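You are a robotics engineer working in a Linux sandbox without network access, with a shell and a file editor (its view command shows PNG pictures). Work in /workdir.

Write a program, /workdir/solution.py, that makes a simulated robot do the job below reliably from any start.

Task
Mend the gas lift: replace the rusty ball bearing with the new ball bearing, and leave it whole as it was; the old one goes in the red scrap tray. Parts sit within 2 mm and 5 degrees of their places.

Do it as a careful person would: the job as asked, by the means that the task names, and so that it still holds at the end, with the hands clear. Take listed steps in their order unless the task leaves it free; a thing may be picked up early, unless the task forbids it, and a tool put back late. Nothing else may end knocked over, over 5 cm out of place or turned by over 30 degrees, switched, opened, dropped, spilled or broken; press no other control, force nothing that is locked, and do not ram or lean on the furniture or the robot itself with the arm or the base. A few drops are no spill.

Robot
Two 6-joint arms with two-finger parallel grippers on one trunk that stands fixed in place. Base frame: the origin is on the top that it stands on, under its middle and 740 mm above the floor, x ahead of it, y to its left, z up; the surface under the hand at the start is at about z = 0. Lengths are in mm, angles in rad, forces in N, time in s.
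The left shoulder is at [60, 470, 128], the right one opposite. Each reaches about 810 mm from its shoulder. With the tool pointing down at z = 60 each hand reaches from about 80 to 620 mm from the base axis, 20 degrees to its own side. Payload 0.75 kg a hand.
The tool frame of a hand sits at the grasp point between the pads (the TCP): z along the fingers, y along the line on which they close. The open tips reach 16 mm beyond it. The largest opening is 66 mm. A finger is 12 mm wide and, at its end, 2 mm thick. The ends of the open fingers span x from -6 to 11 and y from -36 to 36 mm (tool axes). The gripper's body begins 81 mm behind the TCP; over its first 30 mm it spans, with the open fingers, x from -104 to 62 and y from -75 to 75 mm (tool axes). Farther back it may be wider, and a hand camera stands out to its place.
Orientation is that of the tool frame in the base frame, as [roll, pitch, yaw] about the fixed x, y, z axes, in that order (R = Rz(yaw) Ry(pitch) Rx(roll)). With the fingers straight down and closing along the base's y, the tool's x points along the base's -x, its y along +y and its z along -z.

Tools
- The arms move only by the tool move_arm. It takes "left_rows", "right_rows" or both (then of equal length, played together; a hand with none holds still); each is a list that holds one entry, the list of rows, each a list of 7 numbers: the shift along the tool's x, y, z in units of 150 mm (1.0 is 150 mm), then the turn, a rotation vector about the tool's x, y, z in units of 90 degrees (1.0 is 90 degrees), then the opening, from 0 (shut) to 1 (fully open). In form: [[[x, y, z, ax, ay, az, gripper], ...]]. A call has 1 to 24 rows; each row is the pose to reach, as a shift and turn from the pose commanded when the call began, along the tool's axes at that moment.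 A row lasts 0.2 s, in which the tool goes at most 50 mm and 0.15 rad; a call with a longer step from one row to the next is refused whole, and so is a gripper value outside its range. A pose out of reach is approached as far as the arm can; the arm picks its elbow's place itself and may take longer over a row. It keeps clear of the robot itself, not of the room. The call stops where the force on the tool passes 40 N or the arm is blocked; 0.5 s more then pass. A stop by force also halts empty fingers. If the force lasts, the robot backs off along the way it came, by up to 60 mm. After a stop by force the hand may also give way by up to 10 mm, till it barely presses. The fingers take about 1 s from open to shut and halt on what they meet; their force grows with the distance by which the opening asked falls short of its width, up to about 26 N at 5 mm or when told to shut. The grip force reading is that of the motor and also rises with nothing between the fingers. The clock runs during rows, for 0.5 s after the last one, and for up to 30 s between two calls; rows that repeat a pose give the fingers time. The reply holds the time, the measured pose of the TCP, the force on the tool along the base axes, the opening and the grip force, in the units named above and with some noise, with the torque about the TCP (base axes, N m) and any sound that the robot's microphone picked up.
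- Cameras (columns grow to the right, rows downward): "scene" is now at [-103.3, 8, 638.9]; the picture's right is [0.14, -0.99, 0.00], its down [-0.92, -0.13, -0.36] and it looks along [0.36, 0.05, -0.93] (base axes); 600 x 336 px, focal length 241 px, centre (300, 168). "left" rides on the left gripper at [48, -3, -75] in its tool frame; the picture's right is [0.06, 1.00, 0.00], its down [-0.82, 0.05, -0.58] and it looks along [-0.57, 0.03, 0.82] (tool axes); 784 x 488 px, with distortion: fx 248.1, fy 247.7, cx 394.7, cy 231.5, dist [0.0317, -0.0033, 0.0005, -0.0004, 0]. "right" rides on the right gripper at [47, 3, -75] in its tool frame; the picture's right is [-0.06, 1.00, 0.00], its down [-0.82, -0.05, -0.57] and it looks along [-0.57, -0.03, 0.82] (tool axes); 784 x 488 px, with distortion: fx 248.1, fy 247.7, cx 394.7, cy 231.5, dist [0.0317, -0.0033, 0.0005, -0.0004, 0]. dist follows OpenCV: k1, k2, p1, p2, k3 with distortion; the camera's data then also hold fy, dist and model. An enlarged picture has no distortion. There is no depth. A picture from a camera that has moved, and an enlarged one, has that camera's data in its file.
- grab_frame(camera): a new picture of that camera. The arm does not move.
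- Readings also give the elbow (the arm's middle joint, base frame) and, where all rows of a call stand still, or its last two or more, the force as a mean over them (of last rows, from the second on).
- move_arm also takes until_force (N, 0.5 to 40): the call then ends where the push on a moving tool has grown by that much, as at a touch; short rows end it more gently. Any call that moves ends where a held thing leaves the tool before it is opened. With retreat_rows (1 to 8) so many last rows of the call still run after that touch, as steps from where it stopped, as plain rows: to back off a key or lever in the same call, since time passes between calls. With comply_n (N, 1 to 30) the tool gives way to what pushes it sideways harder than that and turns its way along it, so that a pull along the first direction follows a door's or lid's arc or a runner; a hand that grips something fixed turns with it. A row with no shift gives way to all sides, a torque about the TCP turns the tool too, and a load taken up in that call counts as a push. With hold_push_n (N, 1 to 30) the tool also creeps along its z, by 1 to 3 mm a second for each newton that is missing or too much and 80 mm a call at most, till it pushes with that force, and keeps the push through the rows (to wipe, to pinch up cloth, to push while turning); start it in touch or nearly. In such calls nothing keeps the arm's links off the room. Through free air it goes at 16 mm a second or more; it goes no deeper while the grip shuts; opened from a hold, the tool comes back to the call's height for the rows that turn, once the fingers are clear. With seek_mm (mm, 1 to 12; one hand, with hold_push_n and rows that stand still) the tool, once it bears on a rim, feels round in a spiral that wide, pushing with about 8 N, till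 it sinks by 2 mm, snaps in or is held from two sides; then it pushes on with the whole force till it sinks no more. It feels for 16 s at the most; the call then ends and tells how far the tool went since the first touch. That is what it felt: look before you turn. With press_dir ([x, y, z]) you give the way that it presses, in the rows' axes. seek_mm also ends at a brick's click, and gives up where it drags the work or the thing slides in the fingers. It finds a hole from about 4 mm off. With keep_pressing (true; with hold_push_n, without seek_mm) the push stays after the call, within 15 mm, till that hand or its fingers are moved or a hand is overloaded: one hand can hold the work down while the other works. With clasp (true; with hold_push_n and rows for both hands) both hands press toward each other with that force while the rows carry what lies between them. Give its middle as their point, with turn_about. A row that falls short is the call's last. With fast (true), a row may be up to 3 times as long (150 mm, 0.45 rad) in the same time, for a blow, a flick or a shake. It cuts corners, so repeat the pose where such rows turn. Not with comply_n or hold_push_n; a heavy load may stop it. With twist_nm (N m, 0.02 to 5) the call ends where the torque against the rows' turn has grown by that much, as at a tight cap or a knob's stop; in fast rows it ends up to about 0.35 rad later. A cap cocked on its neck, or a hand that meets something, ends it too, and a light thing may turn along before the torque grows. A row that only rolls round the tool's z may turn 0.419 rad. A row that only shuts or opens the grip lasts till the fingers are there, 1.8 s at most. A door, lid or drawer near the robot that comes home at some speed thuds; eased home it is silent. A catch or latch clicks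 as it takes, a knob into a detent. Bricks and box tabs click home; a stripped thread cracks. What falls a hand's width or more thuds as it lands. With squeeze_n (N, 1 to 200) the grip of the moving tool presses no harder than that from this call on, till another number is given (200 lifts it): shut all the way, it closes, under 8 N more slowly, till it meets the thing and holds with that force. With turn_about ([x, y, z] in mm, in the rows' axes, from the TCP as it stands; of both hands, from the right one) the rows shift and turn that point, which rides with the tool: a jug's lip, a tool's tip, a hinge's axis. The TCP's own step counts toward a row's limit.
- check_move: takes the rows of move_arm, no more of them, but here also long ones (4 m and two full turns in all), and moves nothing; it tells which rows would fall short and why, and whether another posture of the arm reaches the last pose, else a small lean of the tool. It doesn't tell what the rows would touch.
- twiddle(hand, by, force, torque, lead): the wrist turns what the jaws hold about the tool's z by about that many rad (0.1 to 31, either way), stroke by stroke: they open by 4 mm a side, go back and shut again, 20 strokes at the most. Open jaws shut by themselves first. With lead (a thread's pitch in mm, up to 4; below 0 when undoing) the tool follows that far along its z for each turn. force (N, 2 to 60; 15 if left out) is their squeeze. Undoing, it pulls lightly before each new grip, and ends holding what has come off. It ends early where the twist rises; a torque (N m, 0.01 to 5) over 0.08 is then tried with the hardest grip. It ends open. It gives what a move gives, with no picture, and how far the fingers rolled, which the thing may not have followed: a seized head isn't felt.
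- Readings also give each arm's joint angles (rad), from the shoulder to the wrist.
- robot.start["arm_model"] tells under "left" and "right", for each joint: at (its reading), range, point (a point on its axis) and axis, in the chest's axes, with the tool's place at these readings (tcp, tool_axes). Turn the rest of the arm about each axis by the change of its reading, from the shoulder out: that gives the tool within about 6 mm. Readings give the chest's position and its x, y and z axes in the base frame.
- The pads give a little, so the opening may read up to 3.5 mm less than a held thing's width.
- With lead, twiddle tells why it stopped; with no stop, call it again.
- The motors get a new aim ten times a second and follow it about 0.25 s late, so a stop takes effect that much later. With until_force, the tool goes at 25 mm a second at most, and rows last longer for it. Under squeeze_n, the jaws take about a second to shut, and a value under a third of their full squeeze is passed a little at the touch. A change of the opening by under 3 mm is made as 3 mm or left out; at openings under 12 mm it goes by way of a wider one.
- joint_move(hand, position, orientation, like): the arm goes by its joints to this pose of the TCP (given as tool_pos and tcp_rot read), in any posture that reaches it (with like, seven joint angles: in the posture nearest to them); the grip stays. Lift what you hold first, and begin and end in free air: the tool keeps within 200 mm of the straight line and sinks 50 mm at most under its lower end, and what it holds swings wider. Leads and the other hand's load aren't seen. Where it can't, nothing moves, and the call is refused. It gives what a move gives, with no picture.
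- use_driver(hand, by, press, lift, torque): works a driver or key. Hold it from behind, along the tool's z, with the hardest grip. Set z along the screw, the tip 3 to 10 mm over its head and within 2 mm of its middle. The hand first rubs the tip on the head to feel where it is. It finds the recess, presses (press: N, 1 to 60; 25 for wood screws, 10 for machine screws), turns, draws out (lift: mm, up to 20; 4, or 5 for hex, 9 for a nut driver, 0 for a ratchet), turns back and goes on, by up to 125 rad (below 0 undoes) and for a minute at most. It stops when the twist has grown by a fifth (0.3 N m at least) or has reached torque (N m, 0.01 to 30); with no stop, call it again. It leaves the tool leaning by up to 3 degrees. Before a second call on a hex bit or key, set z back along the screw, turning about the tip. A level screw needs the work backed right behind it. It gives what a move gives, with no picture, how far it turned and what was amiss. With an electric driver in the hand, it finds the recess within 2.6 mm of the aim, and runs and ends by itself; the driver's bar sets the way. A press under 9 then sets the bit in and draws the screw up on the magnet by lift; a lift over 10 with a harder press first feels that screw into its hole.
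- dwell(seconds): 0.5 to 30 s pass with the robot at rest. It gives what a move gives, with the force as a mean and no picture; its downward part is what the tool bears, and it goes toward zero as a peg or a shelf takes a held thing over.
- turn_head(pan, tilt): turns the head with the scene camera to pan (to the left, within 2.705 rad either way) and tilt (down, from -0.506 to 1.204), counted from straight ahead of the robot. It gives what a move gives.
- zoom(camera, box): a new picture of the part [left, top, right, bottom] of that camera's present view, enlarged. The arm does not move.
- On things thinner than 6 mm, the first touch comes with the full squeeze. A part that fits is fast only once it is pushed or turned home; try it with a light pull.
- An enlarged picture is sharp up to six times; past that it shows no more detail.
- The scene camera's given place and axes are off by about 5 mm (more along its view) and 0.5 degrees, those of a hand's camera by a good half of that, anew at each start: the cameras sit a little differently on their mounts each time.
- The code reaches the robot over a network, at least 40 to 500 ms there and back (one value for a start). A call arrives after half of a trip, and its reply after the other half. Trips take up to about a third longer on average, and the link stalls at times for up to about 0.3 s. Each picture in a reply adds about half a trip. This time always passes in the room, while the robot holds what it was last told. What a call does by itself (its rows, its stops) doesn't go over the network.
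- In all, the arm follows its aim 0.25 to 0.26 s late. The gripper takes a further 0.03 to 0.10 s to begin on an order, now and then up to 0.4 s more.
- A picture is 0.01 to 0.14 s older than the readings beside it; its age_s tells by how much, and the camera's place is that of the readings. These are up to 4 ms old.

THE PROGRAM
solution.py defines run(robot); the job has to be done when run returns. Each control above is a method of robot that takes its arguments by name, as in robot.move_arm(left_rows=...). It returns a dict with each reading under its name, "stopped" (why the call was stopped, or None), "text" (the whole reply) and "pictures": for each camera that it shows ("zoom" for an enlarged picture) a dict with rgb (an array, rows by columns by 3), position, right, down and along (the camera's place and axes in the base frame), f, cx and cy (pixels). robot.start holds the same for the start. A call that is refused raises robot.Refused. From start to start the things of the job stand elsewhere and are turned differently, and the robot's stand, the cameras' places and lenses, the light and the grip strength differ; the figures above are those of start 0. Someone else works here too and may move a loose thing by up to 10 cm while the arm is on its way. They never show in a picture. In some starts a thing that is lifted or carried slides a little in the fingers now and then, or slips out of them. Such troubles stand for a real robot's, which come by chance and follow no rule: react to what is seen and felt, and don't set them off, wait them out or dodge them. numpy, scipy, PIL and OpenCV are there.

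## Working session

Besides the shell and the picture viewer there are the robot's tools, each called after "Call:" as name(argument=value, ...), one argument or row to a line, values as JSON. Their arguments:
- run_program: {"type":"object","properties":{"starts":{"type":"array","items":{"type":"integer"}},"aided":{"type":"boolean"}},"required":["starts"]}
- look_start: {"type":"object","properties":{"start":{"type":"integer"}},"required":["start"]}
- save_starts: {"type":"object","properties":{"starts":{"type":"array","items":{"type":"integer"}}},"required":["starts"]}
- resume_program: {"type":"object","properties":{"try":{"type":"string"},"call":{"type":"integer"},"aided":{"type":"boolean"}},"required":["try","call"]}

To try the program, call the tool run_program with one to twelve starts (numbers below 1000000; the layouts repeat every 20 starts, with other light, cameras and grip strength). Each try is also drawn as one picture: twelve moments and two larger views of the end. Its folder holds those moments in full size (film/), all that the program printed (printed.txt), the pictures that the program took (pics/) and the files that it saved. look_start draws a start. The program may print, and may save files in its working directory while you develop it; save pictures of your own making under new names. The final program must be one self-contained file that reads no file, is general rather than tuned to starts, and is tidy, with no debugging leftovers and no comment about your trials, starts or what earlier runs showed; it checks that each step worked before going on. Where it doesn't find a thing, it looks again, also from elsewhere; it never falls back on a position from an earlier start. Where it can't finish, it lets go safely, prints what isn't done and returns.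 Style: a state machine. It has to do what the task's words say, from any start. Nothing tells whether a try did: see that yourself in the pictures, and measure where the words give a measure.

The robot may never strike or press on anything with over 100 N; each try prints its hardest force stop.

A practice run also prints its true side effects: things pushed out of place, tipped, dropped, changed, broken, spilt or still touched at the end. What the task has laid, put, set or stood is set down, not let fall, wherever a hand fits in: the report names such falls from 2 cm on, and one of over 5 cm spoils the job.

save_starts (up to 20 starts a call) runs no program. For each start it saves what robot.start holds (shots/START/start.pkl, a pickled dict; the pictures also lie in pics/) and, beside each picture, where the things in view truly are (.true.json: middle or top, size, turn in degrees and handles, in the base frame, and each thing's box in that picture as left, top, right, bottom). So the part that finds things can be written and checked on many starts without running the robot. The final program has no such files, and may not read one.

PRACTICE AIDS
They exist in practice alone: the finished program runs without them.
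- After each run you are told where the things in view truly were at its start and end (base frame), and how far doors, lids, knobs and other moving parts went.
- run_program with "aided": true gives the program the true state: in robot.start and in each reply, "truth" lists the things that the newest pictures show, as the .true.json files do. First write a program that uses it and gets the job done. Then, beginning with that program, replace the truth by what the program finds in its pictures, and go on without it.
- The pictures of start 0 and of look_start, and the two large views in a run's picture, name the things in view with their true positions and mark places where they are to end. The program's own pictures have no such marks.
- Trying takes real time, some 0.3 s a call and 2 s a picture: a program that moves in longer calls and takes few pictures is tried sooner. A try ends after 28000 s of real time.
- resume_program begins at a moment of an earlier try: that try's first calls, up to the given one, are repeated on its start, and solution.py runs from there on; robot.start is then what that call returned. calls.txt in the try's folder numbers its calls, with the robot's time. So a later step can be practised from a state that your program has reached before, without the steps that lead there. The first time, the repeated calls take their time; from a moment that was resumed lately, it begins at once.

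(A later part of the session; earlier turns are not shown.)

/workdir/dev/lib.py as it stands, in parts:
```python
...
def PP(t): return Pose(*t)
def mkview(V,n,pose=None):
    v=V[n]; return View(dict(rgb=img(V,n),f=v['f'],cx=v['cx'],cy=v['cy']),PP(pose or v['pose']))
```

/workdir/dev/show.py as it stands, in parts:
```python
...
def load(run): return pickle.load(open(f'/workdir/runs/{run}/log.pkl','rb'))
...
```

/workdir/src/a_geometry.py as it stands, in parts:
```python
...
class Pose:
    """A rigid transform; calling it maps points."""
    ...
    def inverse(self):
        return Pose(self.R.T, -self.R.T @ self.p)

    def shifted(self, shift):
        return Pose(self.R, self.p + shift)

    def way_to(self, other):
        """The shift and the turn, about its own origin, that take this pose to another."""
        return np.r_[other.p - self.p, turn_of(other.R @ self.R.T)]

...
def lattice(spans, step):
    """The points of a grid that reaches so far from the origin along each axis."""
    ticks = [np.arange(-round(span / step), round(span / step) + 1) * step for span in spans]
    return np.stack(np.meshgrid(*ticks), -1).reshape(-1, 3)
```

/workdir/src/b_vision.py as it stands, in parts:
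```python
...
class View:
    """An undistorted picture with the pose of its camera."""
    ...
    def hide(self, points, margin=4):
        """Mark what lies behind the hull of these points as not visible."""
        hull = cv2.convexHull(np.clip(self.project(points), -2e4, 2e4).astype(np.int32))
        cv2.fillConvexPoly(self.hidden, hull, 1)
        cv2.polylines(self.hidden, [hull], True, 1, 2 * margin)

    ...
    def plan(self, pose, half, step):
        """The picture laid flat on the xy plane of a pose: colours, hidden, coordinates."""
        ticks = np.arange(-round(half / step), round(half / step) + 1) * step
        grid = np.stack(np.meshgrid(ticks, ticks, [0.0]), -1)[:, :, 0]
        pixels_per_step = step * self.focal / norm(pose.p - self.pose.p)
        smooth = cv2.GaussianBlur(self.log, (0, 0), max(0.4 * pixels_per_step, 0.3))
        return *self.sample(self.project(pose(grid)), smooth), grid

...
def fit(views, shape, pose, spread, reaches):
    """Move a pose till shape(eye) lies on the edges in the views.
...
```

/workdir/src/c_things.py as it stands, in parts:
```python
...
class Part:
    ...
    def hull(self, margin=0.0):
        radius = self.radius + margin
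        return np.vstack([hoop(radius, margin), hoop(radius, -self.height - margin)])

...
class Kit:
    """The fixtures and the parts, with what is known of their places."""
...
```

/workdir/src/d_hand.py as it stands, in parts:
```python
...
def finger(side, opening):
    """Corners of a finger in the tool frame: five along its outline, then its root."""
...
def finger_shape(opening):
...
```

```bash
cd /workdir && cat dev/debug.py dev/sum.py dev/show.py dev/lib.py dev/lg.sh; ls runs; ls runs/014* ; ls runs/014*/* | head -30
```

```text
# ================= development logging =================
import pickle as _pk, time as _tm, traceback as _tb
np.set_printoptions(precision=2,suppress=True,linewidth=200)
_L=[]; _V=[]; _ctx={'job':None,'truth':None}
def _pp(P): return (P.R,P.p) if P is not None else None
_vinit=View.__init__
def _vi(self,picture,pose=None,white=0.0):
    _vinit(self,picture,pose,white); self.n=len(_V)
    j=_ctx['job']; h=j.hand if j else None
    _V.append(dict(jpg=cv2.imencode('.png',picture['rgb'])[1],f=picture['f'],cx=picture['cx'],cy=picture['cy'],pose=_pp(self.pose),truth=_ctx['truth'],
        tool=_pp(h.pose) if h else None,opening=h.opening if h else None,held=h.held.name if h and h.held else None,hold=_pp(h.hold) if h else None,
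        white=h.white if h else None,hwhite=j.head.white if j else None,hand=h.name if h else None,cam=_ctx.get('cam'),state=_ctx.get('state'),part=j.part.name if j and j.part else None,
        stack=[p.name for p in j.kit.stack()] if j else None))
View.__init__=_vi
_fit=fit
def fit(views,shape,pose,spread,reaches):
    out,share=_fit(views,shape,pose,spread,reaches)
    name=getattr(getattr(shape,'__self__',None),'name',shape.__name__)
    ov=[]
    for v in views:
        E=shape(out.inverse()(v.pose.p)); m=measure(v,E,out,reaches[-1]); ov.append((v.n,v.project(out(E[:,:3])),m['visible'],m['trust'],m['shift'],_pp(v.pose)))
    _L.append(dict(kind='fit',name=name,ov=ov,pose0=_pp(pose),pose=_pp(out),share=share,state=_ctx.get('state')))
    print('   fit#%d'%(len(_L)-1),name,[v.n for v in views],'share %.2f'%share,'moved',out.p-pose.p,np.degrees(turn_of(out.R@pose.R.T)),'at',out.p)
    return out,share
def note(view,part,pose,score,share):
    c,h=view.sample(view.project(pose(part.face()))[None]); c=np.median(c[~h],0) if (~h).any() else np.zeros(3)
    _L[-1].update(part=part.name,score=score,colour=c)
    print('   NOTE',part.name,'score %.2f share %.2f'%(score,share),'chroma',chroma(c),'lum %.2f'%c[1])
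class _Robot:
    def __init__(s,r): s.r=r; s.start=r.start; s.Refused=r.Refused; s.n=0
    def __getattr__(s,k):
        def call(**kw):
            _ctx['cam']=kw.get('camera'); s.n+=1
            rep=getattr(s.r,k)(**kw)
            if 'truth' in rep and rep['pictures']: _ctx['truth']=rep['truth']
            if k=='move_arm':
                n='left' if 'left_rows' in kw else 'right'; rows=kw[n+'_rows'][0]; snd=[l for l in rep['text'].split('\n') if 'sound' in l.lower() or 'heard' in l.lower()]
                print('  %d mv'%s.n,n[0],len(rows),np.array(rows[-1][:3])*150,{a:b for a,b in kw.items() if 'rows' not in a} or '','->',rep[n+'_tool_pos'],'F',rep[n+'_force'],'o',rep[n+'_opening'],(rep['stopped'] or '')[17:],*snd)
            return rep
        return call
def _wrap(name):
    f=getattr(Job,name)
    def g(self):
        _ctx['job']=self; _ctx['state']=name
        print('==',name,self.part.name if self.part else '', 'call',self.robot.n)
        out=f(self)
        if _ctx['truth'] and self.part and name in('approach','set_down','check','search'):
            key=self.part.name.split()[0]
            for t in _ctx['truth']:
                if key in t['name']: print('   TRUTH',t['name'],t['centre'],t['tilt'],t['foot_top_z'])
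        return out
    setattr(Job,name,g)
for _s in State:
    if hasattr(Job,_s.name.lower()): _wrap(_s.name.lower())
_run=run
def run(robot):
    t=_tm.time()
    import sys,io
    out=sys.stdout; log=open('log.txt','w')
    class Tee:
        def write(s,x): log.write(x); log.flush(); buf.append(x)
        def flush(s): pass
    buf=[]; sys.stdout=Tee()
    try: _run(_Robot(robot))
    except Exception: print(_tb.format_exc())
    finally:
        sys.stdout=out
        _pk.dump((_L,_V),open('log.pkl','wb'))
        print('\n'.join([l[:200] for l in ''.join(buf).split('\n') if l and not l.startswith(('  ','=='))][-12:]),'real %.0f s'%(_tm.time()-t))
import sys,re,glob,numpy as np
def vec(t): return [np.array(x.split(),float) for x in re.findall(r'\[([-\d\. e+]+)\]',t)]
for d in sorted(glob.glob(f'/workdir/runs/{sys.argv[1]}*'),key=lambda d:int(d.split('start')[1])):
    out=[];st='';fit=''
    for l in open(d+'/log.txt'):
        l=re.sub(' +',' ',l.rstrip()) if l.startswith('  ') else '!'+l.rstrip()
        if l.startswith('!=='): w=l.split(); st=f"{w[1]}/{w[2][:6]}@{w[-1]}"; continue
        if l.startswith(' fit#'):
            fit=l.split()[0][3:]; sh=float(re.search(r'share (\S+)',l)[1]); v=vec(l.split('moved')[1])
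            if re.match(r' fit#\d+ (stand|board|scrap)',l) and 'survey' not in st and (sh<.7 or np.linalg.norm(v[0])>28): out.append(f"{st} {l[1:90]}")
        elif l.startswith(' NOTE'):
            if float(l.split('score')[1].split()[0])<.55: out.append(f"{st} {fit} {l[6:]}")
        elif l.startswith(' hold'):
            v=vec(l)
            if np.linalg.norm(v[2])>1.2 or np.linalg.norm(v[3])>2.5: out.append(f"{st} {fit} hold change {v[2]} {v[3]}")
        elif l.startswith(' grasp'):
            if abs(vec(l)[0][1])>1.5: out.append(f"{st}{l}")
        elif l.startswith(' miss'):
            if np.linalg.norm(vec(l)[0][:2])>1.5: out.append(f"{st}{l}")
        elif l.startswith(' short'):
            if abs(vec(l)[0][2])>2.5: out.append(f"{st}{l}")
        elif 'heard' in l and not re.search('heard: (pop|click)$',l): out.append(f"{st} {l.split()[0]} {l[l.index('heard'):]}")
        elif l.startswith('!') and len(l)>1 and 'Traceback' not in l: out.append(f"{st} {l[1:].replace('<run_path>.','')[:150]}")
    print('##',d.split('/')[-1],st); print(''.join('  '+o+'\n' for o in out),end='')
import sys,pickle,cv2,numpy as np
from PIL import Image
def load(run): return pickle.load(open(f'/workdir/runs/{run}/log.pkl','rb'))
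def img(V,n): return cv2.imdecode(V[n]['jpg'],1)
def overlay(L,V,k):
    out=[]
    for n,uv,vis,tr,sh,_ in L[k]['ov']:
        im=img(V,n).copy()
        for p,v,t,s in zip(uv,vis,tr,sh):
            if v: cv2.circle(im,tuple(np.round(p).astype(int)),1,(255,0,0) if t==0 else (0,255,255) if abs(s)<2 else (255,0,255),-1)
        cv2.putText(im,f"f{k} v{n} {L[k]['state']} {L[k]['name']} {L[k]['share']:.2f}",(4,20),0,.7,(255,255,0),2); out.append(im)
    return out
def sheet(ims,cols=3,w=1800):
    ims=[cv2.resize(i,(784,488)) for i in ims]
    while len(ims)%cols: ims.append(ims[0]*0)
    W=np.vstack([np.hstack(ims[k:k+cols]) for k in range(0,len(ims),cols)])
    w=min(w,W.shape[1])
    Image.fromarray(W).resize((w,int(w*W.shape[0]/W.shape[1])),Image.LANCZOS).save('/workdir/m.png')
if __name__=='__main__':
    ims=[]
    for a in sys.argv[2:]:
        if '_start' in a: L,V=load(a)
        elif a[0]=='v':
            im=img(V,int(a[1:])).copy(); cv2.putText(im,a,(4,20),0,.7,(255,255,0),2); ims.append(im)
        else: ims+=overlay(L,V,int(a))
    sheet(ims,int(sys.argv[1]))
import sys,glob,pickle,numpy as np,cv2
sys.path.insert(0,'/workdir/dev')
exec(''.join(open(f).read() for f in sorted(glob.glob('/workdir/src/*.py'))))
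from show import load,img,sheet
np.set_printoptions(precision=2,suppress=True,linewidth=200)
def PP(t): return Pose(*t)
def mkview(V,n,pose=None):
    v=V[n]; return View(dict(rgb=img(V,n),f=v['f'],cx=v['cx'],cy=v['cy']),PP(pose or v['pose']))
#!/bin/bash
# lg.sh RUN [from-pattern] : log without moves
grep -v '^  [0-9]* mv\|^  File\|^    [a-z_~^]\|^     ' /workdir/runs/$1/log.txt | sed 's/  */ /g' | cut -c1-${W:-150}
002_start1
003_start0
004_start5
005_start5
006_start5
007_start1
007_start13
007_start2
007_start6
008_start5
009_start0
009_start1
009_start5
010_start1
010_start6
011_start0
011_start1
012_start0
012_start1
013_start0
014_start0
014_start1
014_start2
014_start3
014_start4
014_start6
runs/014_start0:
calls.txt
film
film.png
log.pkl
log.txt
pics
printed.txt
solution.py

runs/014_start1:
calls.txt
film
film.png
log.pkl
log.txt
pics
printed.txt
solution.py

runs/014_start2:
calls.txt
film
film.png
log.pkl
log.txt
pics
printed.txt
solution.py

runs/014_start3:
calls.txt
film
film.png
log.pkl
log.txt
pics
printed.txt
solution.py

runs/014_start4:
calls.txt
film
film.png
log.pkl
log.txt
pics
printed.txt
solution.py

runs/014_start6:
calls.txt
film
film.png
log.pkl
log.txt
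pics
printed.txt
solution.py
runs/014_start0/calls.txt
runs/014_start0/film.png
runs/014_start0/log.pkl
runs/014_start0/log.txt
runs/014_start0/printed.txt
runs/014_start0/solution.py
runs/014_start1/calls.txt
runs/014_start1/film.png
runs/014_start1/log.pkl
runs/014_start1/log.txt
runs/014_start1/printed.txt
runs/014_start1/solution.py
runs/014_start2/calls.txt
runs/014_start2/film.png
runs/014_start2/log.pkl
runs/014_start2/log.txt
runs/014_start2/printed.txt
runs/014_start2/solution.py
runs/014_start3/calls.txt
runs/014_start3/film.png
runs/014_start3/log.pkl
runs/014_start3/log.txt
runs/014_start3/printed.txt
runs/014_start3/solution.py
runs/014_start4/calls.txt
runs/014_start4/film.png
runs/014_start4/log.pkl
runs/014_start4/log.txt
runs/014_start4/printed.txt
runs/014_start4/solution.py
```

View /workdir/runs/014_start2/film.png

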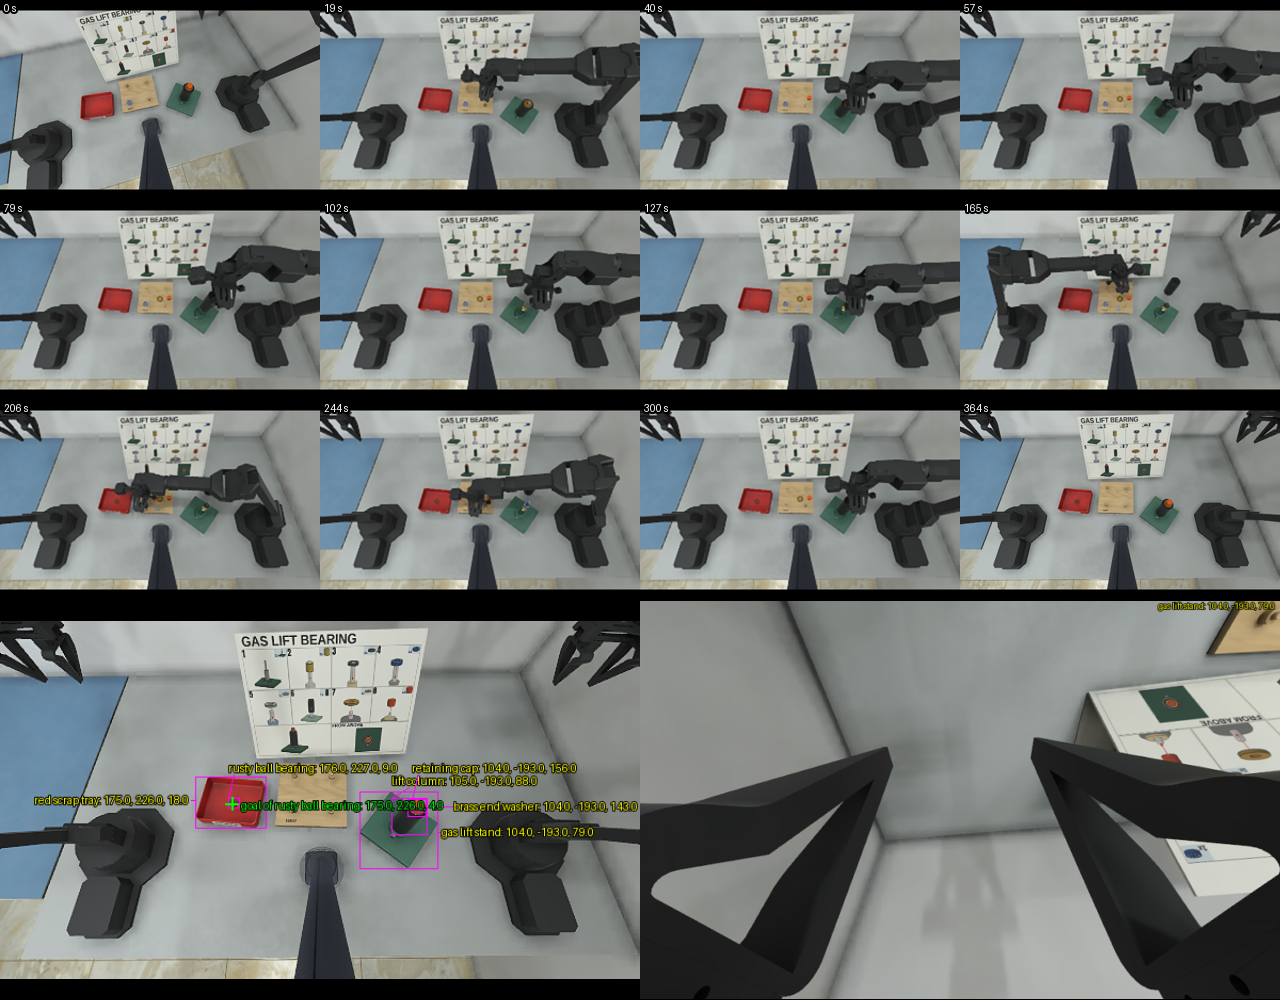

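```bash
cd /workdir && python3 dev/sum.py 014; cat runs/014_start2/printed.txt | tail -30 | cut -c1-250
```

```text
## 014_start0 grasp/rusty@164
  lift/column@68 miss [ 1.3 -1.51 -0.56]
  set_down/rusty@148 short by rusty bearing [-0.43 -0.1 2.92]
  grasp/rusty@164 #53 rusty bearing score 0.53 share 0.47 chroma [ 0.4 -0.24] lum 3.99
  grasp/rusty@164 Trouble: the left hand met something
## 014_start1 grasp/rusty@167
  approach/retain@7 fit#5 stand [8] share 0.93 moved [-22.11 20.86 1.2 ] [ 2.13 2.22 -1.47] at [ 188.94 -139.
  grasp/rusty@167 #53 rusty bearing score 0.02 share 0.00 chroma [ 0.19 -0.29] lum 4.55
  grasp/rusty@167 Trouble: missed
## 014_start2 finish/retain@363
  approach/retain@7 fit#6 stand_shape [8, 9] share 0.69 moved [0.05 0.04 0.29] [-0.13 -0.05 0.01] at [ 104.27
  set_down/column@96 short by column [0.8 1.44 5.99]
  set_down/bright@117 short by bright washer [ 0.42 -1.05 3.12]
  lift/rusty@142 #46 hold change [-1.09 -0.33 -0.4 ] [-2.5  -0.99  0.02]
  set_down/rusty@148 short by rusty bearing [-0.12 -1.41 2.98]
  grasp/rusty@162 grasp [ 4.2 -1.62 6.86]
  lift/rusty@172 #54 hold change [-1.29  0.13  0.21] [ 0.58 -0.26  0.  ]
  set_down/rusty@176 #55 hold change [-0.06  0.15 -0.32] [-2.26  1.23  0.03]
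  lift/new@206 #62 hold change [-0.94 -0.09 -0.99] [-2.97  0.61  0.11]
  set_down/retain@348 359 heard: snap
  set_down/retain@348 short by retaining cap [-0.02 3.05 -2.8 ]
  check/retain@360 fit#121 stand_shape [120, 121] share 0.61 moved [-0.01 -2.18 4.22] [-0.25 -0.23 -0.01] at
## 014_start3 finish/retain@355
  approach/retain@7 fit#6 stand_shape [8, 9] share 0.61 moved [-1.09 -2.36 5.9 ] [-0.35 0.2 -0.01] at [ 104.1
  lift/retain@15 #9 hold change [-0.84 -0.04  3.65] [0.68 0.27 0.  ]
  set_down/brass@46 #19 hold change [-1.03  0.06  2.7 ] [-2.55 -0.46  0.  ]
  lift/column@68 miss [-1.39 -0.98 -1.17]
  lift/column@68 miss [-1.07 -1.08 -0.99]
  set_down/rusty@171 #55 hold change [-0.12 -0.11 -0.29] [-2.68 -0.75  0.05]
  lift/new@200 #62 hold change [-0.15  0.05 -0.21] [-2.68  0.18  0.06]
  set_down/column@266 short by column [ 0.79 -1.95 17.49]
  set_down/brass@313 short by brass washer [ 1.1 -0.95 12.37]
  set_down/retain@340 351 heard: snap
  set_down/retain@340 short by retaining cap [ 1.68 1.43 -2.84]
  check/retain@352 fit#121 stand_shape [120, 121] share 0.69 moved [-0.92 -1.77 3.96] [-0.21 0.22 -0.02] at 
## 014_start4 survey/call@0
  survey/call@0 Trouble: no fingertips
## 014_start6 carry/bright@253
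  approach/retain@7 fit#6 stand_shape [8, 9] share 0.68 moved [-1.47 -1.72 4.68] [-0.21 0.26 0. ] at [ 153.37
  lift/retain@16 #9 hold change [-0.92 -0.12  2.91] [ 0.55  0.36 -0.  ]
  lift/brass@41 DROP the brass washer slipped out of the fingers State.LIFT [ 156.4 -329.2  190.8] 44
  set_down/bright@129 #43 hold change [ 0.04 -0.01  1.21] [-0.02 -0.09 -0.  ]
  lift/new@209 #67 hold change [-0.94 -0.21 -0.53] [-2.82  0.07  0.04]
  set_down/new@215 #68 hold change [-0.37  0.02  1.21] [-0.71  0.19  0.03]
  carry/bright@253 DROP the bright washer slipped out of the fingers State.CARRY [ 190.7 -213.6  161. ] 254
  carry/bright@253 Dropped: the bright washer slipped out of the fingers
 real 333 s
```

```bash
cd /workdir && cat > dev/t1.py <<'E'
from lib import *
# first fixture fits, multi-start
kit=Kit()
for run in sorted(glob.glob('/workdir/runs/014*')):
    run=run.split('/')[-1]; L,V=load(run); seen=set()
    for k,l in enumerate(L):
        if l['state']=='survey' or l['name'] not in('stand','board','scrap tray'): continue
        n=l['ov'][0][0]; key=(V[n]['hand'],l['name'])
        if key in seen: continue
        seen.add(key)
        fx={f.name:f for f in (kit.stand,kit.board,kit.tray)}[l['name']]
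        v=mkview(V,n,l['ov'][0][5]); tool=PP(V[n]['tool'])
        for side in(-1,1): v.hide(tool(finger(side,V[n]['opening'])))
        if V[n]['held']:
            part=[p for p in kit.parts if p.name==V[n]['held']][0]; v.hide((tool*PP(V[n]['hold']))(part.hull()),6)
        P=PP(l['pose0'])
        R=[fit([v],fx.shape,P.shifted(s),[.07]*3+[20]*3,[25,15,8,4,2]) for s in lattice((25,25,0),25)]
        b=max(R,key=lambda r:r[1])
        print(run[4:],k,key,'old %.2f'%l['share'],PP(l['pose']).p-P.p,'new',b[0].p-P.p,np.degrees(P.way_to(b[0])[3:]),np.sort([r[1] for r in R])[::-2])
E
python3 dev/t1.py; python3 - <<'E'
import pickle,json
s=pickle.load(open('/workdir/shots/0/start.pkl','rb'))
import numpy as np
np.set_printoptions(precision=2,suppress=True,linewidth=200)
m=s['arm_model']['right']
for k,v in m.items(): print(k,np.array(v).tolist())
import glob
t=json.load(open(glob.glob('/workdir/shots/0/pics/*scene*.true.json')[0]))
t=t if isinstance(t,list) else t.get('things',t)
for x in t: print(str(x)[:330])
E
```

```text
start0 5 ('right', 'stand') old 0.88 [-19.48  17.17  -0.39] new [-19.48  17.17  -0.39] [ 1.46  1.04 -0.64] [0.88 0.88 0.5  0.3  0.03]
start0 11 ('right', 'board') old 0.76 [ 5.83 -3.42  1.8 ] new [ 5.84 -3.39  1.79] [ 0.32 -0.29 -0.93] [0.78 0.77 0.57 0.52 0.2 ]
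start0 51 ('left', 'board') old 0.73 [ 0.09  9.3  -7.84] new [-1.33 21.46  2.93] [ 0.24  1.3  -8.3 ] [0.98 0.98 0.58 0.48 0.39]
start1 5 ('right', 'stand') old 0.93 [-22.11  20.86   1.2 ] new [-22.11  20.86   1.2 ] [ 2.13  2.22 -1.47] [0.93 0.93 0.3  0.29 0.04]
start1 11 ('right', 'board') old 0.89 [ 9.53 -2.75  1.92] new [ 9.53 -2.75  1.92] [ 0.2  -0.02 -0.54] [0.89 0.89 0.48 0.43 0.41]
start1 51 ('left', 'board') old 1.00 [ 1.78 15.75  0.69] new [ 1.77 15.75  0.7 ] [0.94 0.53 0.84] [1.   1.   0.76 0.48 0.1 ]
start2 5 ('right', 'stand') old 0.94 [-2.88 12.09  0.4 ] new [-2.88 12.09  0.4 ] [ 0.82 -0.89  1.01] [0.94 0.94 0.51 0.48 0.34]
start2 11 ('right', 'board') old 0.94 [ 4.17 -2.36  0.71] new [ 4.17 -2.36  0.71] [ 0.36 -0.02  0.37] [0.94 0.94 0.76 0.54 0.32]
start2 51 ('left', 'board') old 1.00 [ 2.53 -1.31 -1.52] new [ 2.51 -1.32 -1.52] [-0.4  -2.36 -3.02] [1.   1.   1.   0.51 0.2 ]
start2 56 ('left', 'scrap tray') old 0.95 [-6.15 -2.61  0.01] new [-6.15 -2.61  0.01] [ 0.03  0.12 -0.82] [0.95 0.95 0.95 0.95 0.27]
start3 5 ('right', 'stand') old 0.92 [-22.91  -4.82   0.09] new [-22.91  -4.82   0.09] [-0.64  2.41  0.57] [0.92 0.92 0.4  0.3  0.05]
start3 11 ('right', 'board') old 0.94 [14.09 -3.75 -4.22] new [14.09 -3.76 -4.22] [ 0.6  -0.2  -0.65] [0.94 0.94 0.6  0.42 0.3 ]
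start3 51 ('left', 'board') old 1.00 [ 0.65 -3.59  2.49] new [ 0.68 -3.65  2.47] [-0.28 -0.89  0.66] [1.   1.   1.   0.51 0.47]
start3 56 ('left', 'scrap tray') old 1.00 [-7.98 -7.79 -2.04] new [-7.97 -7.88 -2.07] [ 0.2   0.97 -0.78] [1.   1.   1.   0.41 0.28]
start6 5 ('right', 'stand') old 1.00 [-1.32  2.07  1.58] new [-1.32  2.07  1.58] [ 0.52  1.19 -1.46] [1.   1.   1.   0.56 0.47]
start6 11 ('right', 'board') old 0.78 [ 8.74 -1.44 -2.78] new [ 8.74 -1.45 -2.78] [ 0.49 -0.5  -0.42] [0.78 0.78 0.78 0.39 0.29]
start6 56 ('left', 'board') old 0.94 [15.32  8.68 -1.68] new [15.32  8.68 -1.68] [ 1.89 -0.81  0.14] [0.94 0.94 0.73 0.4  0.13]
start6 61 ('left', 'scrap tray') old 0.92 [-7.71 -2.31 -0.57] new [-7.71 -2.32 -0.57] [ 0.31  0.1  -0.42] [0.92 0.92 0.92 0.41 0.22]
at [0.15254, -0.24155, 0.0, 1.53624, -0.00209, 1.86454, 0.14957]
range [[-3.05433, 3.05433], [-1.81514, 1.22173], [0.0, 0.0], [0.03491, 3.10669], [-3.05433, 3.05433], [-1.8326, 2.19911], [-3.05433, 3.05433]]
point [[60.0, -470.0, -48.0], [60.0, -470.0, 0.0], [60.0, -470.0, 0.0], [46.2, -472.1, 305.6], [236.4, -442.9, 360.1], [331.5, -428.3, 387.3], [329.7, -428.8, 282.6]]
axis [[0.0, 0.0, 1.0], [-0.1519, 0.9884, 0.0], [0.0, 0.0, 0.0], [-0.1519, 0.9884, 0.0], [0.951, 0.1462, 0.2726], [-0.1514, 0.9885, -0.0021], [-0.0171, -0.0047, -0.9998]]
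slides [False, False, False, False, False, False, False]
tcp [328.2, -429.2, 187.6]
tool_axes [[-0.9999, -0.0015, 0.0163], [-0.0015, 1.0, -0.0047], [-0.0163, -0.0047, -0.9999]]
{'name': 'gas lift stand', 'centre': [18.0, -153.0, 79.0], 'size': [140.0, 140.0, 158.0], 'yaw': -79.0, 'tilt': 0, 'foot_top_z': [0.0, 158.0], 'box': [340, 191, 402, 248]}
{'name': 'new ball bearing', 'centre': [98.0, 134.0, 27.0], 'size': [24.0, 24.0, 9.0], 'yaw': -90.0, 'tilt': 0, 'foot_top_z': [22.0, 31.0], 'box': [261, 169, 271, 178]}
{'name': 'lift column', 'centre': [18.0, -153.0, 88.0], 'size': [48.0, 48.0, 105.0], 'yaw': -79.0, 'tilt': 0, 'foot_top_z': [35.0, 141.0], 'box': [363, 197, 398, 227]}
{'name': 'brass end washer', 'centre': [18.0, -153.0, 143.0], 'size': [33.0, 33.0, 5.0], 'yaw': -79.0, 'tilt': 0, 'foot_top_z': [141.0, 146.0], 'box': [378, 200, 396, 216]}
{'name': 'retaining cap', 'centre': [18.0, -153.0, 156.0], 'size': [21.0, 21.0, 18.0], 'yaw': -79.0, 'tilt': 0, 'foot_top_z': [147.0, 165.0], 'box': [382, 200, 396, 213]}
{'name': 'scrap tray', 'top': [127.0, 281.0, 4.0], 'size': [144.0, 114.0], 'yaw': -87.0}
{'name': 'red scrap tray', 'centre': [127.0, 281.0, 18.0], 'size': [150.0, 120.0, 35.0], 'yaw': -87.0, 'tilt': 0, 'foot_top_z': [0.0, 35.0], 'box': [184, 135, 247, 181]}
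```

```bash
cd /workdir && cat > dev/t2.py <<'E'
from lib import *
def fs(opening,slack):
    E=finger_shape(opening); E[:,12]=slack; return E
for run in sorted(glob.glob('/workdir/runs/01[2-4]*')):
    run=run.split('/')[-1]; L,V=load(run)
    for k,l in enumerate(L[:2]):
        if l['name']!='<lambda>': continue
        n=l['ov'][0][0]; v=mkview(V,n,l['ov'][0][5]); P=PP(l['pose0']); out=[]
        for sl,rot in((0,1e-4),(.2,1e-4),(.1,.01)):
            p,s=fit([v],lambda e:fs(66.1,sl),P,[rot]*3+[5]*3,[10,7,4,2,1]); out+=['%.2f'%s,P.inverse()(p([0,0,12]))-[0,0,12]]
        print(run,k,*out,np.degrees(P.way_to(p)[3:]))
E
python3 dev/t2.py; python3 dev/show.py 2 014_start4 0 1 2>&1 | tail -1 || true
```

```text
012_start0 0 0.92 [-0.46 -1.84  2.95] 0.98 [-0.51 -1.85  2.91] 0.98 [-0.55 -1.81  2.9 ] [ 0.03 -0.21 -0.2 ]
012_start0 1 0.97 [-1.27  3.86  0.23] 0.98 [-1.28  3.86  0.24] 0.97 [-1.27  3.8   0.24] [0.32 0.04 0.12]
012_start1 0 0.97 [-1.1  -1.94 -0.16] 0.97 [-1.1  -1.94 -0.16] 0.97 [-1.12 -1.89 -0.18] [-0.22 -0.16 -0.18]
012_start1 1 0.93 [0.24 0.04 2.22] 0.93 [0.24 0.05 2.21] 0.93 [0.23 0.04 2.2 ] [ 0.13 -0.07  0.  ]
IndexError: list index out of rangeTraceback (most recent call last):
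  File "/workdir/dev/t2.py", line 5, in <module>
    run=run.split('/')[-1]; L,V=load(run)
                                ~~~~^^^^^
  File "/workdir/dev/show.py", line 3, in load
    def load(run): return pickle.load(open(f'/workdir/runs/{run}/log.pkl','rb'))
                                      ~~~~^^^^^^^^^^^^^^^^^^^^^^^^^^^^^^^^^^^^^
FileNotFoundError: [Errno 2] No such file or directory: '/workdir/runs/013_start0/log.pkl'
```

```bash
cd /workdir && sed -i 's/01\[2-4\]/014/' dev/t2.py && python3 dev/t2.py; python3 dev/show.py 1 014_start4 0 2>&1 | tail -1 || true
```

```text
014_start0 0 0.92 [-0.46 -1.84  2.95] 0.98 [-0.51 -1.85  2.91] 0.98 [-0.55 -1.81  2.9 ] [ 0.03 -0.21 -0.2 ]
014_start0 1 0.97 [-1.27  3.86  0.23] 0.98 [-1.28  3.86  0.24] 0.97 [-1.27  3.8   0.24] [0.33 0.04 0.12]
014_start1 0 0.97 [-1.1  -1.94 -0.16] 0.97 [-1.1  -1.94 -0.16] 0.97 [-1.12 -1.89 -0.18] [-0.22 -0.16 -0.18]
014_start1 1 0.93 [0.24 0.04 2.22] 0.93 [0.24 0.05 2.21] 0.93 [0.23 0.04 2.2 ] [ 0.13 -0.07  0.  ]
014_start2 0 0.84 [-0.64  6.5  -2.34] 0.98 [-0.7   6.49 -2.42] 0.97 [-0.75  6.54 -2.45] [ 0.05 -0.17 -0.26]
014_start2 1 0.92 [ 2.93 -0.94 -3.29] 1.00 [ 2.88 -0.94 -3.32] 1.00 [ 2.86 -0.99 -3.34] [ 0.04 -0.13  0.23]
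014_start3 0 0.97 [ 0.11 -3.26 -0.92] 0.97 [ 0.1  -3.26 -0.93] 0.97 [ 0.09 -3.23 -0.94] [-0.15 -0.11 -0.06]
014_start3 1 0.97 [ 0.59  0.8  -0.16] 1.00 [ 0.64  0.81 -0.17] 1.00 [ 0.63  0.82 -0.19] [ 0.27 -0.2  -0.11]
014_start4 0 0.67 [ 0.42 -0.14 -2.91] 1.00 [ 0.5  -0.22 -2.19] 1.00 [ 0.45 -0.29 -2.35] [-0.32 -0.2   0.34]
014_start6 0 1.00 [1.52 3.26 0.55] 1.00 [1.53 3.26 0.56] 1.00 [1.52 3.24 0.54] [-0.11 -0.12  0.09]
014_start6 1 0.80 [ 1.17 -1.32 -0.9 ] 1.00 [ 1.2  -1.32 -0.89] 1.00 [ 1.19 -1.38 -0.87] [-0.12 -0.31  0.36]
```

View /workdir/m.png

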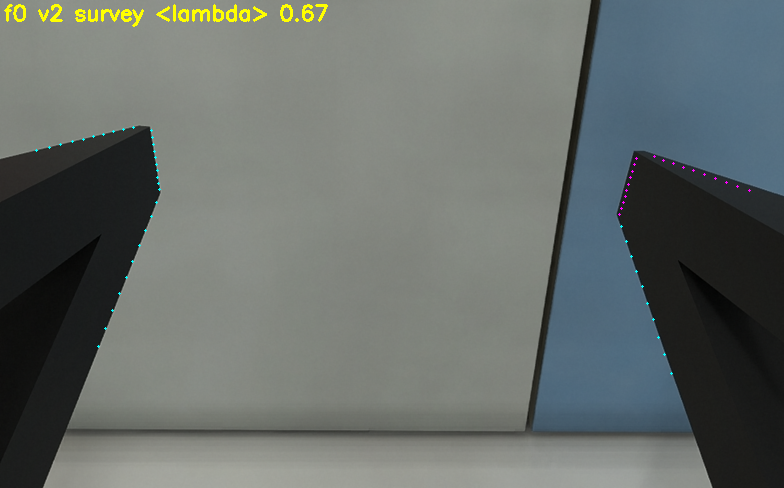

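```bash
cd /workdir && cat > dev/t3.py <<'E'
from lib import *
import json
ims=[]
for s in range(0,20,2):
    st=pickle.load(open(f'/workdir/shots/{s}/start.pkl','rb')); v=View(st['pictures']['scene'])
    log,hid,grid=v.plan(Pose(p=(200,0,0)),600,3)
    im=np.clip(np.exp(log)-10,0,255).astype(np.uint8); im[hid]=0
    im=im.transpose(1,0,2)[::-1,::-1][50:330].copy()
    for x in range(-100,700,100): cv2.line(im,(0,int(200-(x-200)/3)-50),(6,int(200-(x-200)/3)-50),(255,255,0),1)
    ims.append(im)
W=np.vstack([np.hstack(ims[k:k+4]) for k in (0,4)])
from PIL import Image; Image.fromarray(W).save('/workdir/m.png')
print([k for k in st.keys()])
E
python3 dev/t3.py; grep -m3 -i 'heard' runs/014_start2/log.txt | cut -c1-200
```

```text
['stopped', 'text', 't', 'left_tool_pos', 'left_tcp_rot', 'left_force', 'left_moment', 'left_opening', 'left_grasp_force', 'left_joint angles', 'left_elbow', 'right_tool_pos', 'right_tcp_rot', 'right_force', 'right_moment', 'right_opening', 'right_grasp_force', 'right_joint angles', 'right_elbow', 'chest position', 'chest axes', 'head pan, tilt', 'pictures', 'arm_model']
  18 mv r 2 [ -1.91   0.57 -18.29]  -> [103.2, -184.3, 179.0] F [0.9, -0.8, -3.5] o 20.5  heard: pop
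  359 mv r 9 [ 0.79  0.03 35.38] {'until_force': 28} -> [103.2, -184.0, 163.4] F [-0.8, 1.1, -1.7] o 20.5 (right hand): the force on the tool changed by as much as was asked; the commanded pose now li
```

View /workdir/m.png

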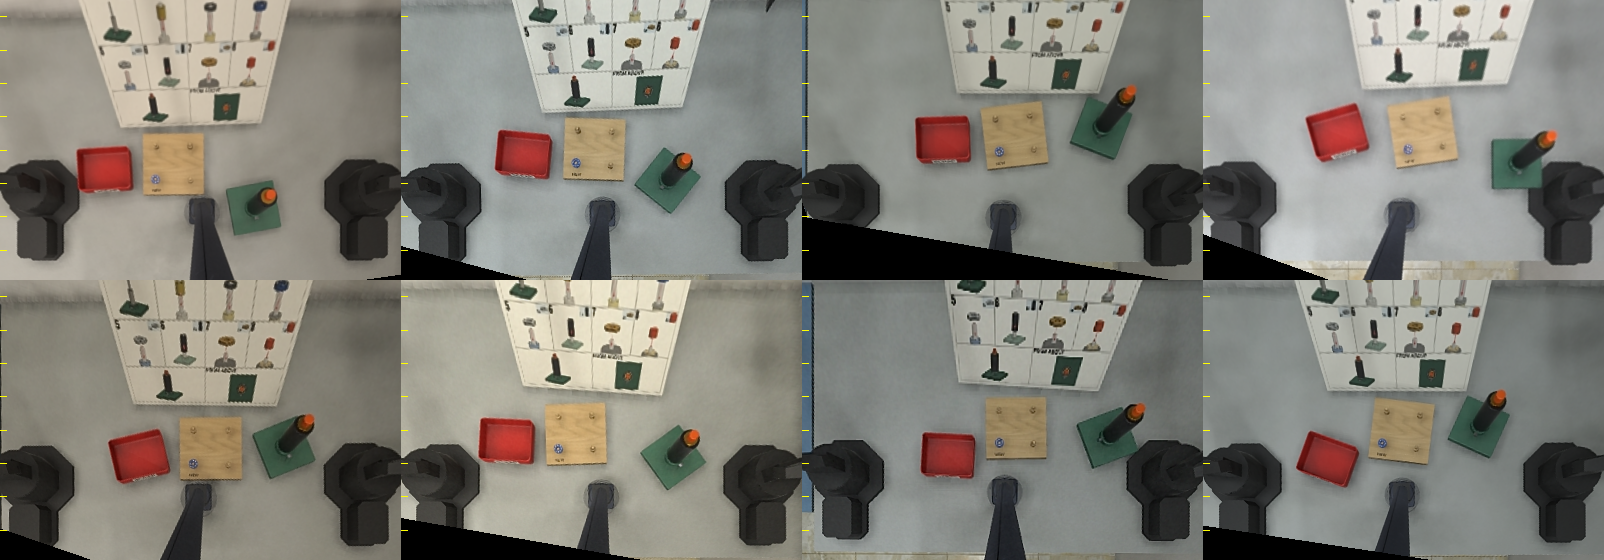

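```bash
cd /workdir && grep -l check_move runs/*/solution.py | head; cat > solution.py <<'E'
import numpy as np, time
from scipy.spatial.transform import Rotation as Ro
def run(robot):
    s=robot.start; R0=Ro.from_euler('xyz',s['right_tcp_rot']).as_matrix(); p0=np.array(s['right_tool_pos'])
    def P(x,y,z,h,t):
        b=np.arctan2(y+470,x-60)
        R=Ro.from_rotvec([0,0,b+np.radians(h)]).as_matrix()@Ro.from_rotvec([0,-np.radians(t),0]).as_matrix()@np.diag([-1.,1,-1])
        return list(R0.T@(np.array([x,y,z])-p0)/150)+list(Ro.from_matrix(R0.T@R).as_rotvec()/(np.pi/2))+[1]
    for rows in ([P(300,-200,80,0,0),P(300,-200,30,0,0)],[P(70,0,80,0,0),P(70,0,30,0,0),P(300,-200,80,0,0)],[P(300,-200,80,0,0),P(300,-200,80,120,0),P(300,-200,30,178,-37)],[P(300,200,30,0,0)],[P(400,-470,30,0,53)],[P(400,-470,30,0,-37)],[P(108,22,200,0,10),P(108,22,38,0,10)],[P(150,-330,30,0,45)]):
        t=time.time(); r=robot.check_move(right_rows=[rows]); print({k:v for k,v in r.items() if k not in s or k in('stopped','t')},'%.1f'%(time.time()-t),r['text'][:420].replace('\n',' | '))
E
```

```text
runs/013_start0/solution.py
```

Call:
run_program(
  starts=[0],
)

```text
start 0: the program ran to its end; ended at 1 s after 8 calls; force stops 0; side effects: none; picture: runs/015_start0/film.png
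truly, at the start (base frame, mm): gas lift stand middle [18.0, -153.0, 79.0], turned -79.0 degrees; new ball bearing middle [98.0, 134.0, 27.0], turned -90.0 degrees; lift column middle [18.0, -153.0, 88.0], turned -79.0 degrees; brass end washer middle [18.0, -153.0, 143.0], turned -79.0 degrees; retaining cap middle [18.0, -153.0, 156.0], turned -79.0 degrees; scrap tray top [127.0, 281.0, 4.0], turned -87.0 degrees; red scrap tray middle [127.0, 281.0, 18.0], turned -87.0 degrees
truly, at the end (base frame, mm): gas lift stand middle [18.0, -153.0, 79.0], turned -79.0 degrees; new ball bearing middle [98.0, 134.0, 27.0], turned -90.0 degrees; lift column middle [18.0, -153.0, 88.0], turned -79.0 degrees; brass end washer middle [18.0, -153.0, 143.0], turned -79.0 degrees; retaining cap middle [18.0, -153.0, 156.0], turned -79.0 degrees; scrap tray top [127.0, 281.0, 4.0], turned -87.0 degrees; red scrap tray middle [127.0, 281.0, 18.0], turned -87.0 degrees
{'stopped': None, 'every row is in reach': ''} 0.1 every row is in reach
{'stopped': None, 'right hand would fall short': "row 1, 2 (row 1: the arm would meet the robot's body; short by 10.0 mm and 0.035 rad; another posture of the arm reaches the last pose)"} 0.2 right hand would fall short: row 1, 2 (row 1: the arm would meet the robot's body; short by 10.0 mm and 0.035 rad; another posture of the arm reaches the last pose)
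{'stopped': None, 'every row is in reach': ''} 0.2 every row is in reach
{'stopped': None, 'right hand would fall short': 'row 1 (row 1: the arm is stretched; short by 157.0 mm and 0.279 rad; no clear posture reaches the last pose from here)'} 0.2 right hand would fall short: row 1 (row 1: the arm is stretched; short by 157.0 mm and 0.279 rad; no clear posture reaches the last pose from here)
{'stopped': None, 'every row is in reach': ''} 0.1 every row is in reach
{'stopped': None, 'every row is in reach': ''} 0.1 every row is in reach
{'stopped': None, 'every row is in reach': ''} 0.1 every row is in reach
{'stopped': None, 'right hand would fall short': "row 1 (row 1: the arm would meet the robot's body; short by 43.0 mm and 0.157 rad; no clear posture reaches the last pose from here; it does with the tool turned by [-0.436, 0.279, 0.0] rad about the base axes)"} 0.2 right hand would fall short: row 1 (row 1: the arm would meet the robot's body; short by 43.0 mm and 0.157 rad; no clear posture reaches the last pose from here; it does with the tool turned by [-0.436, 0.279, 0.0] rad about the base axes)
```

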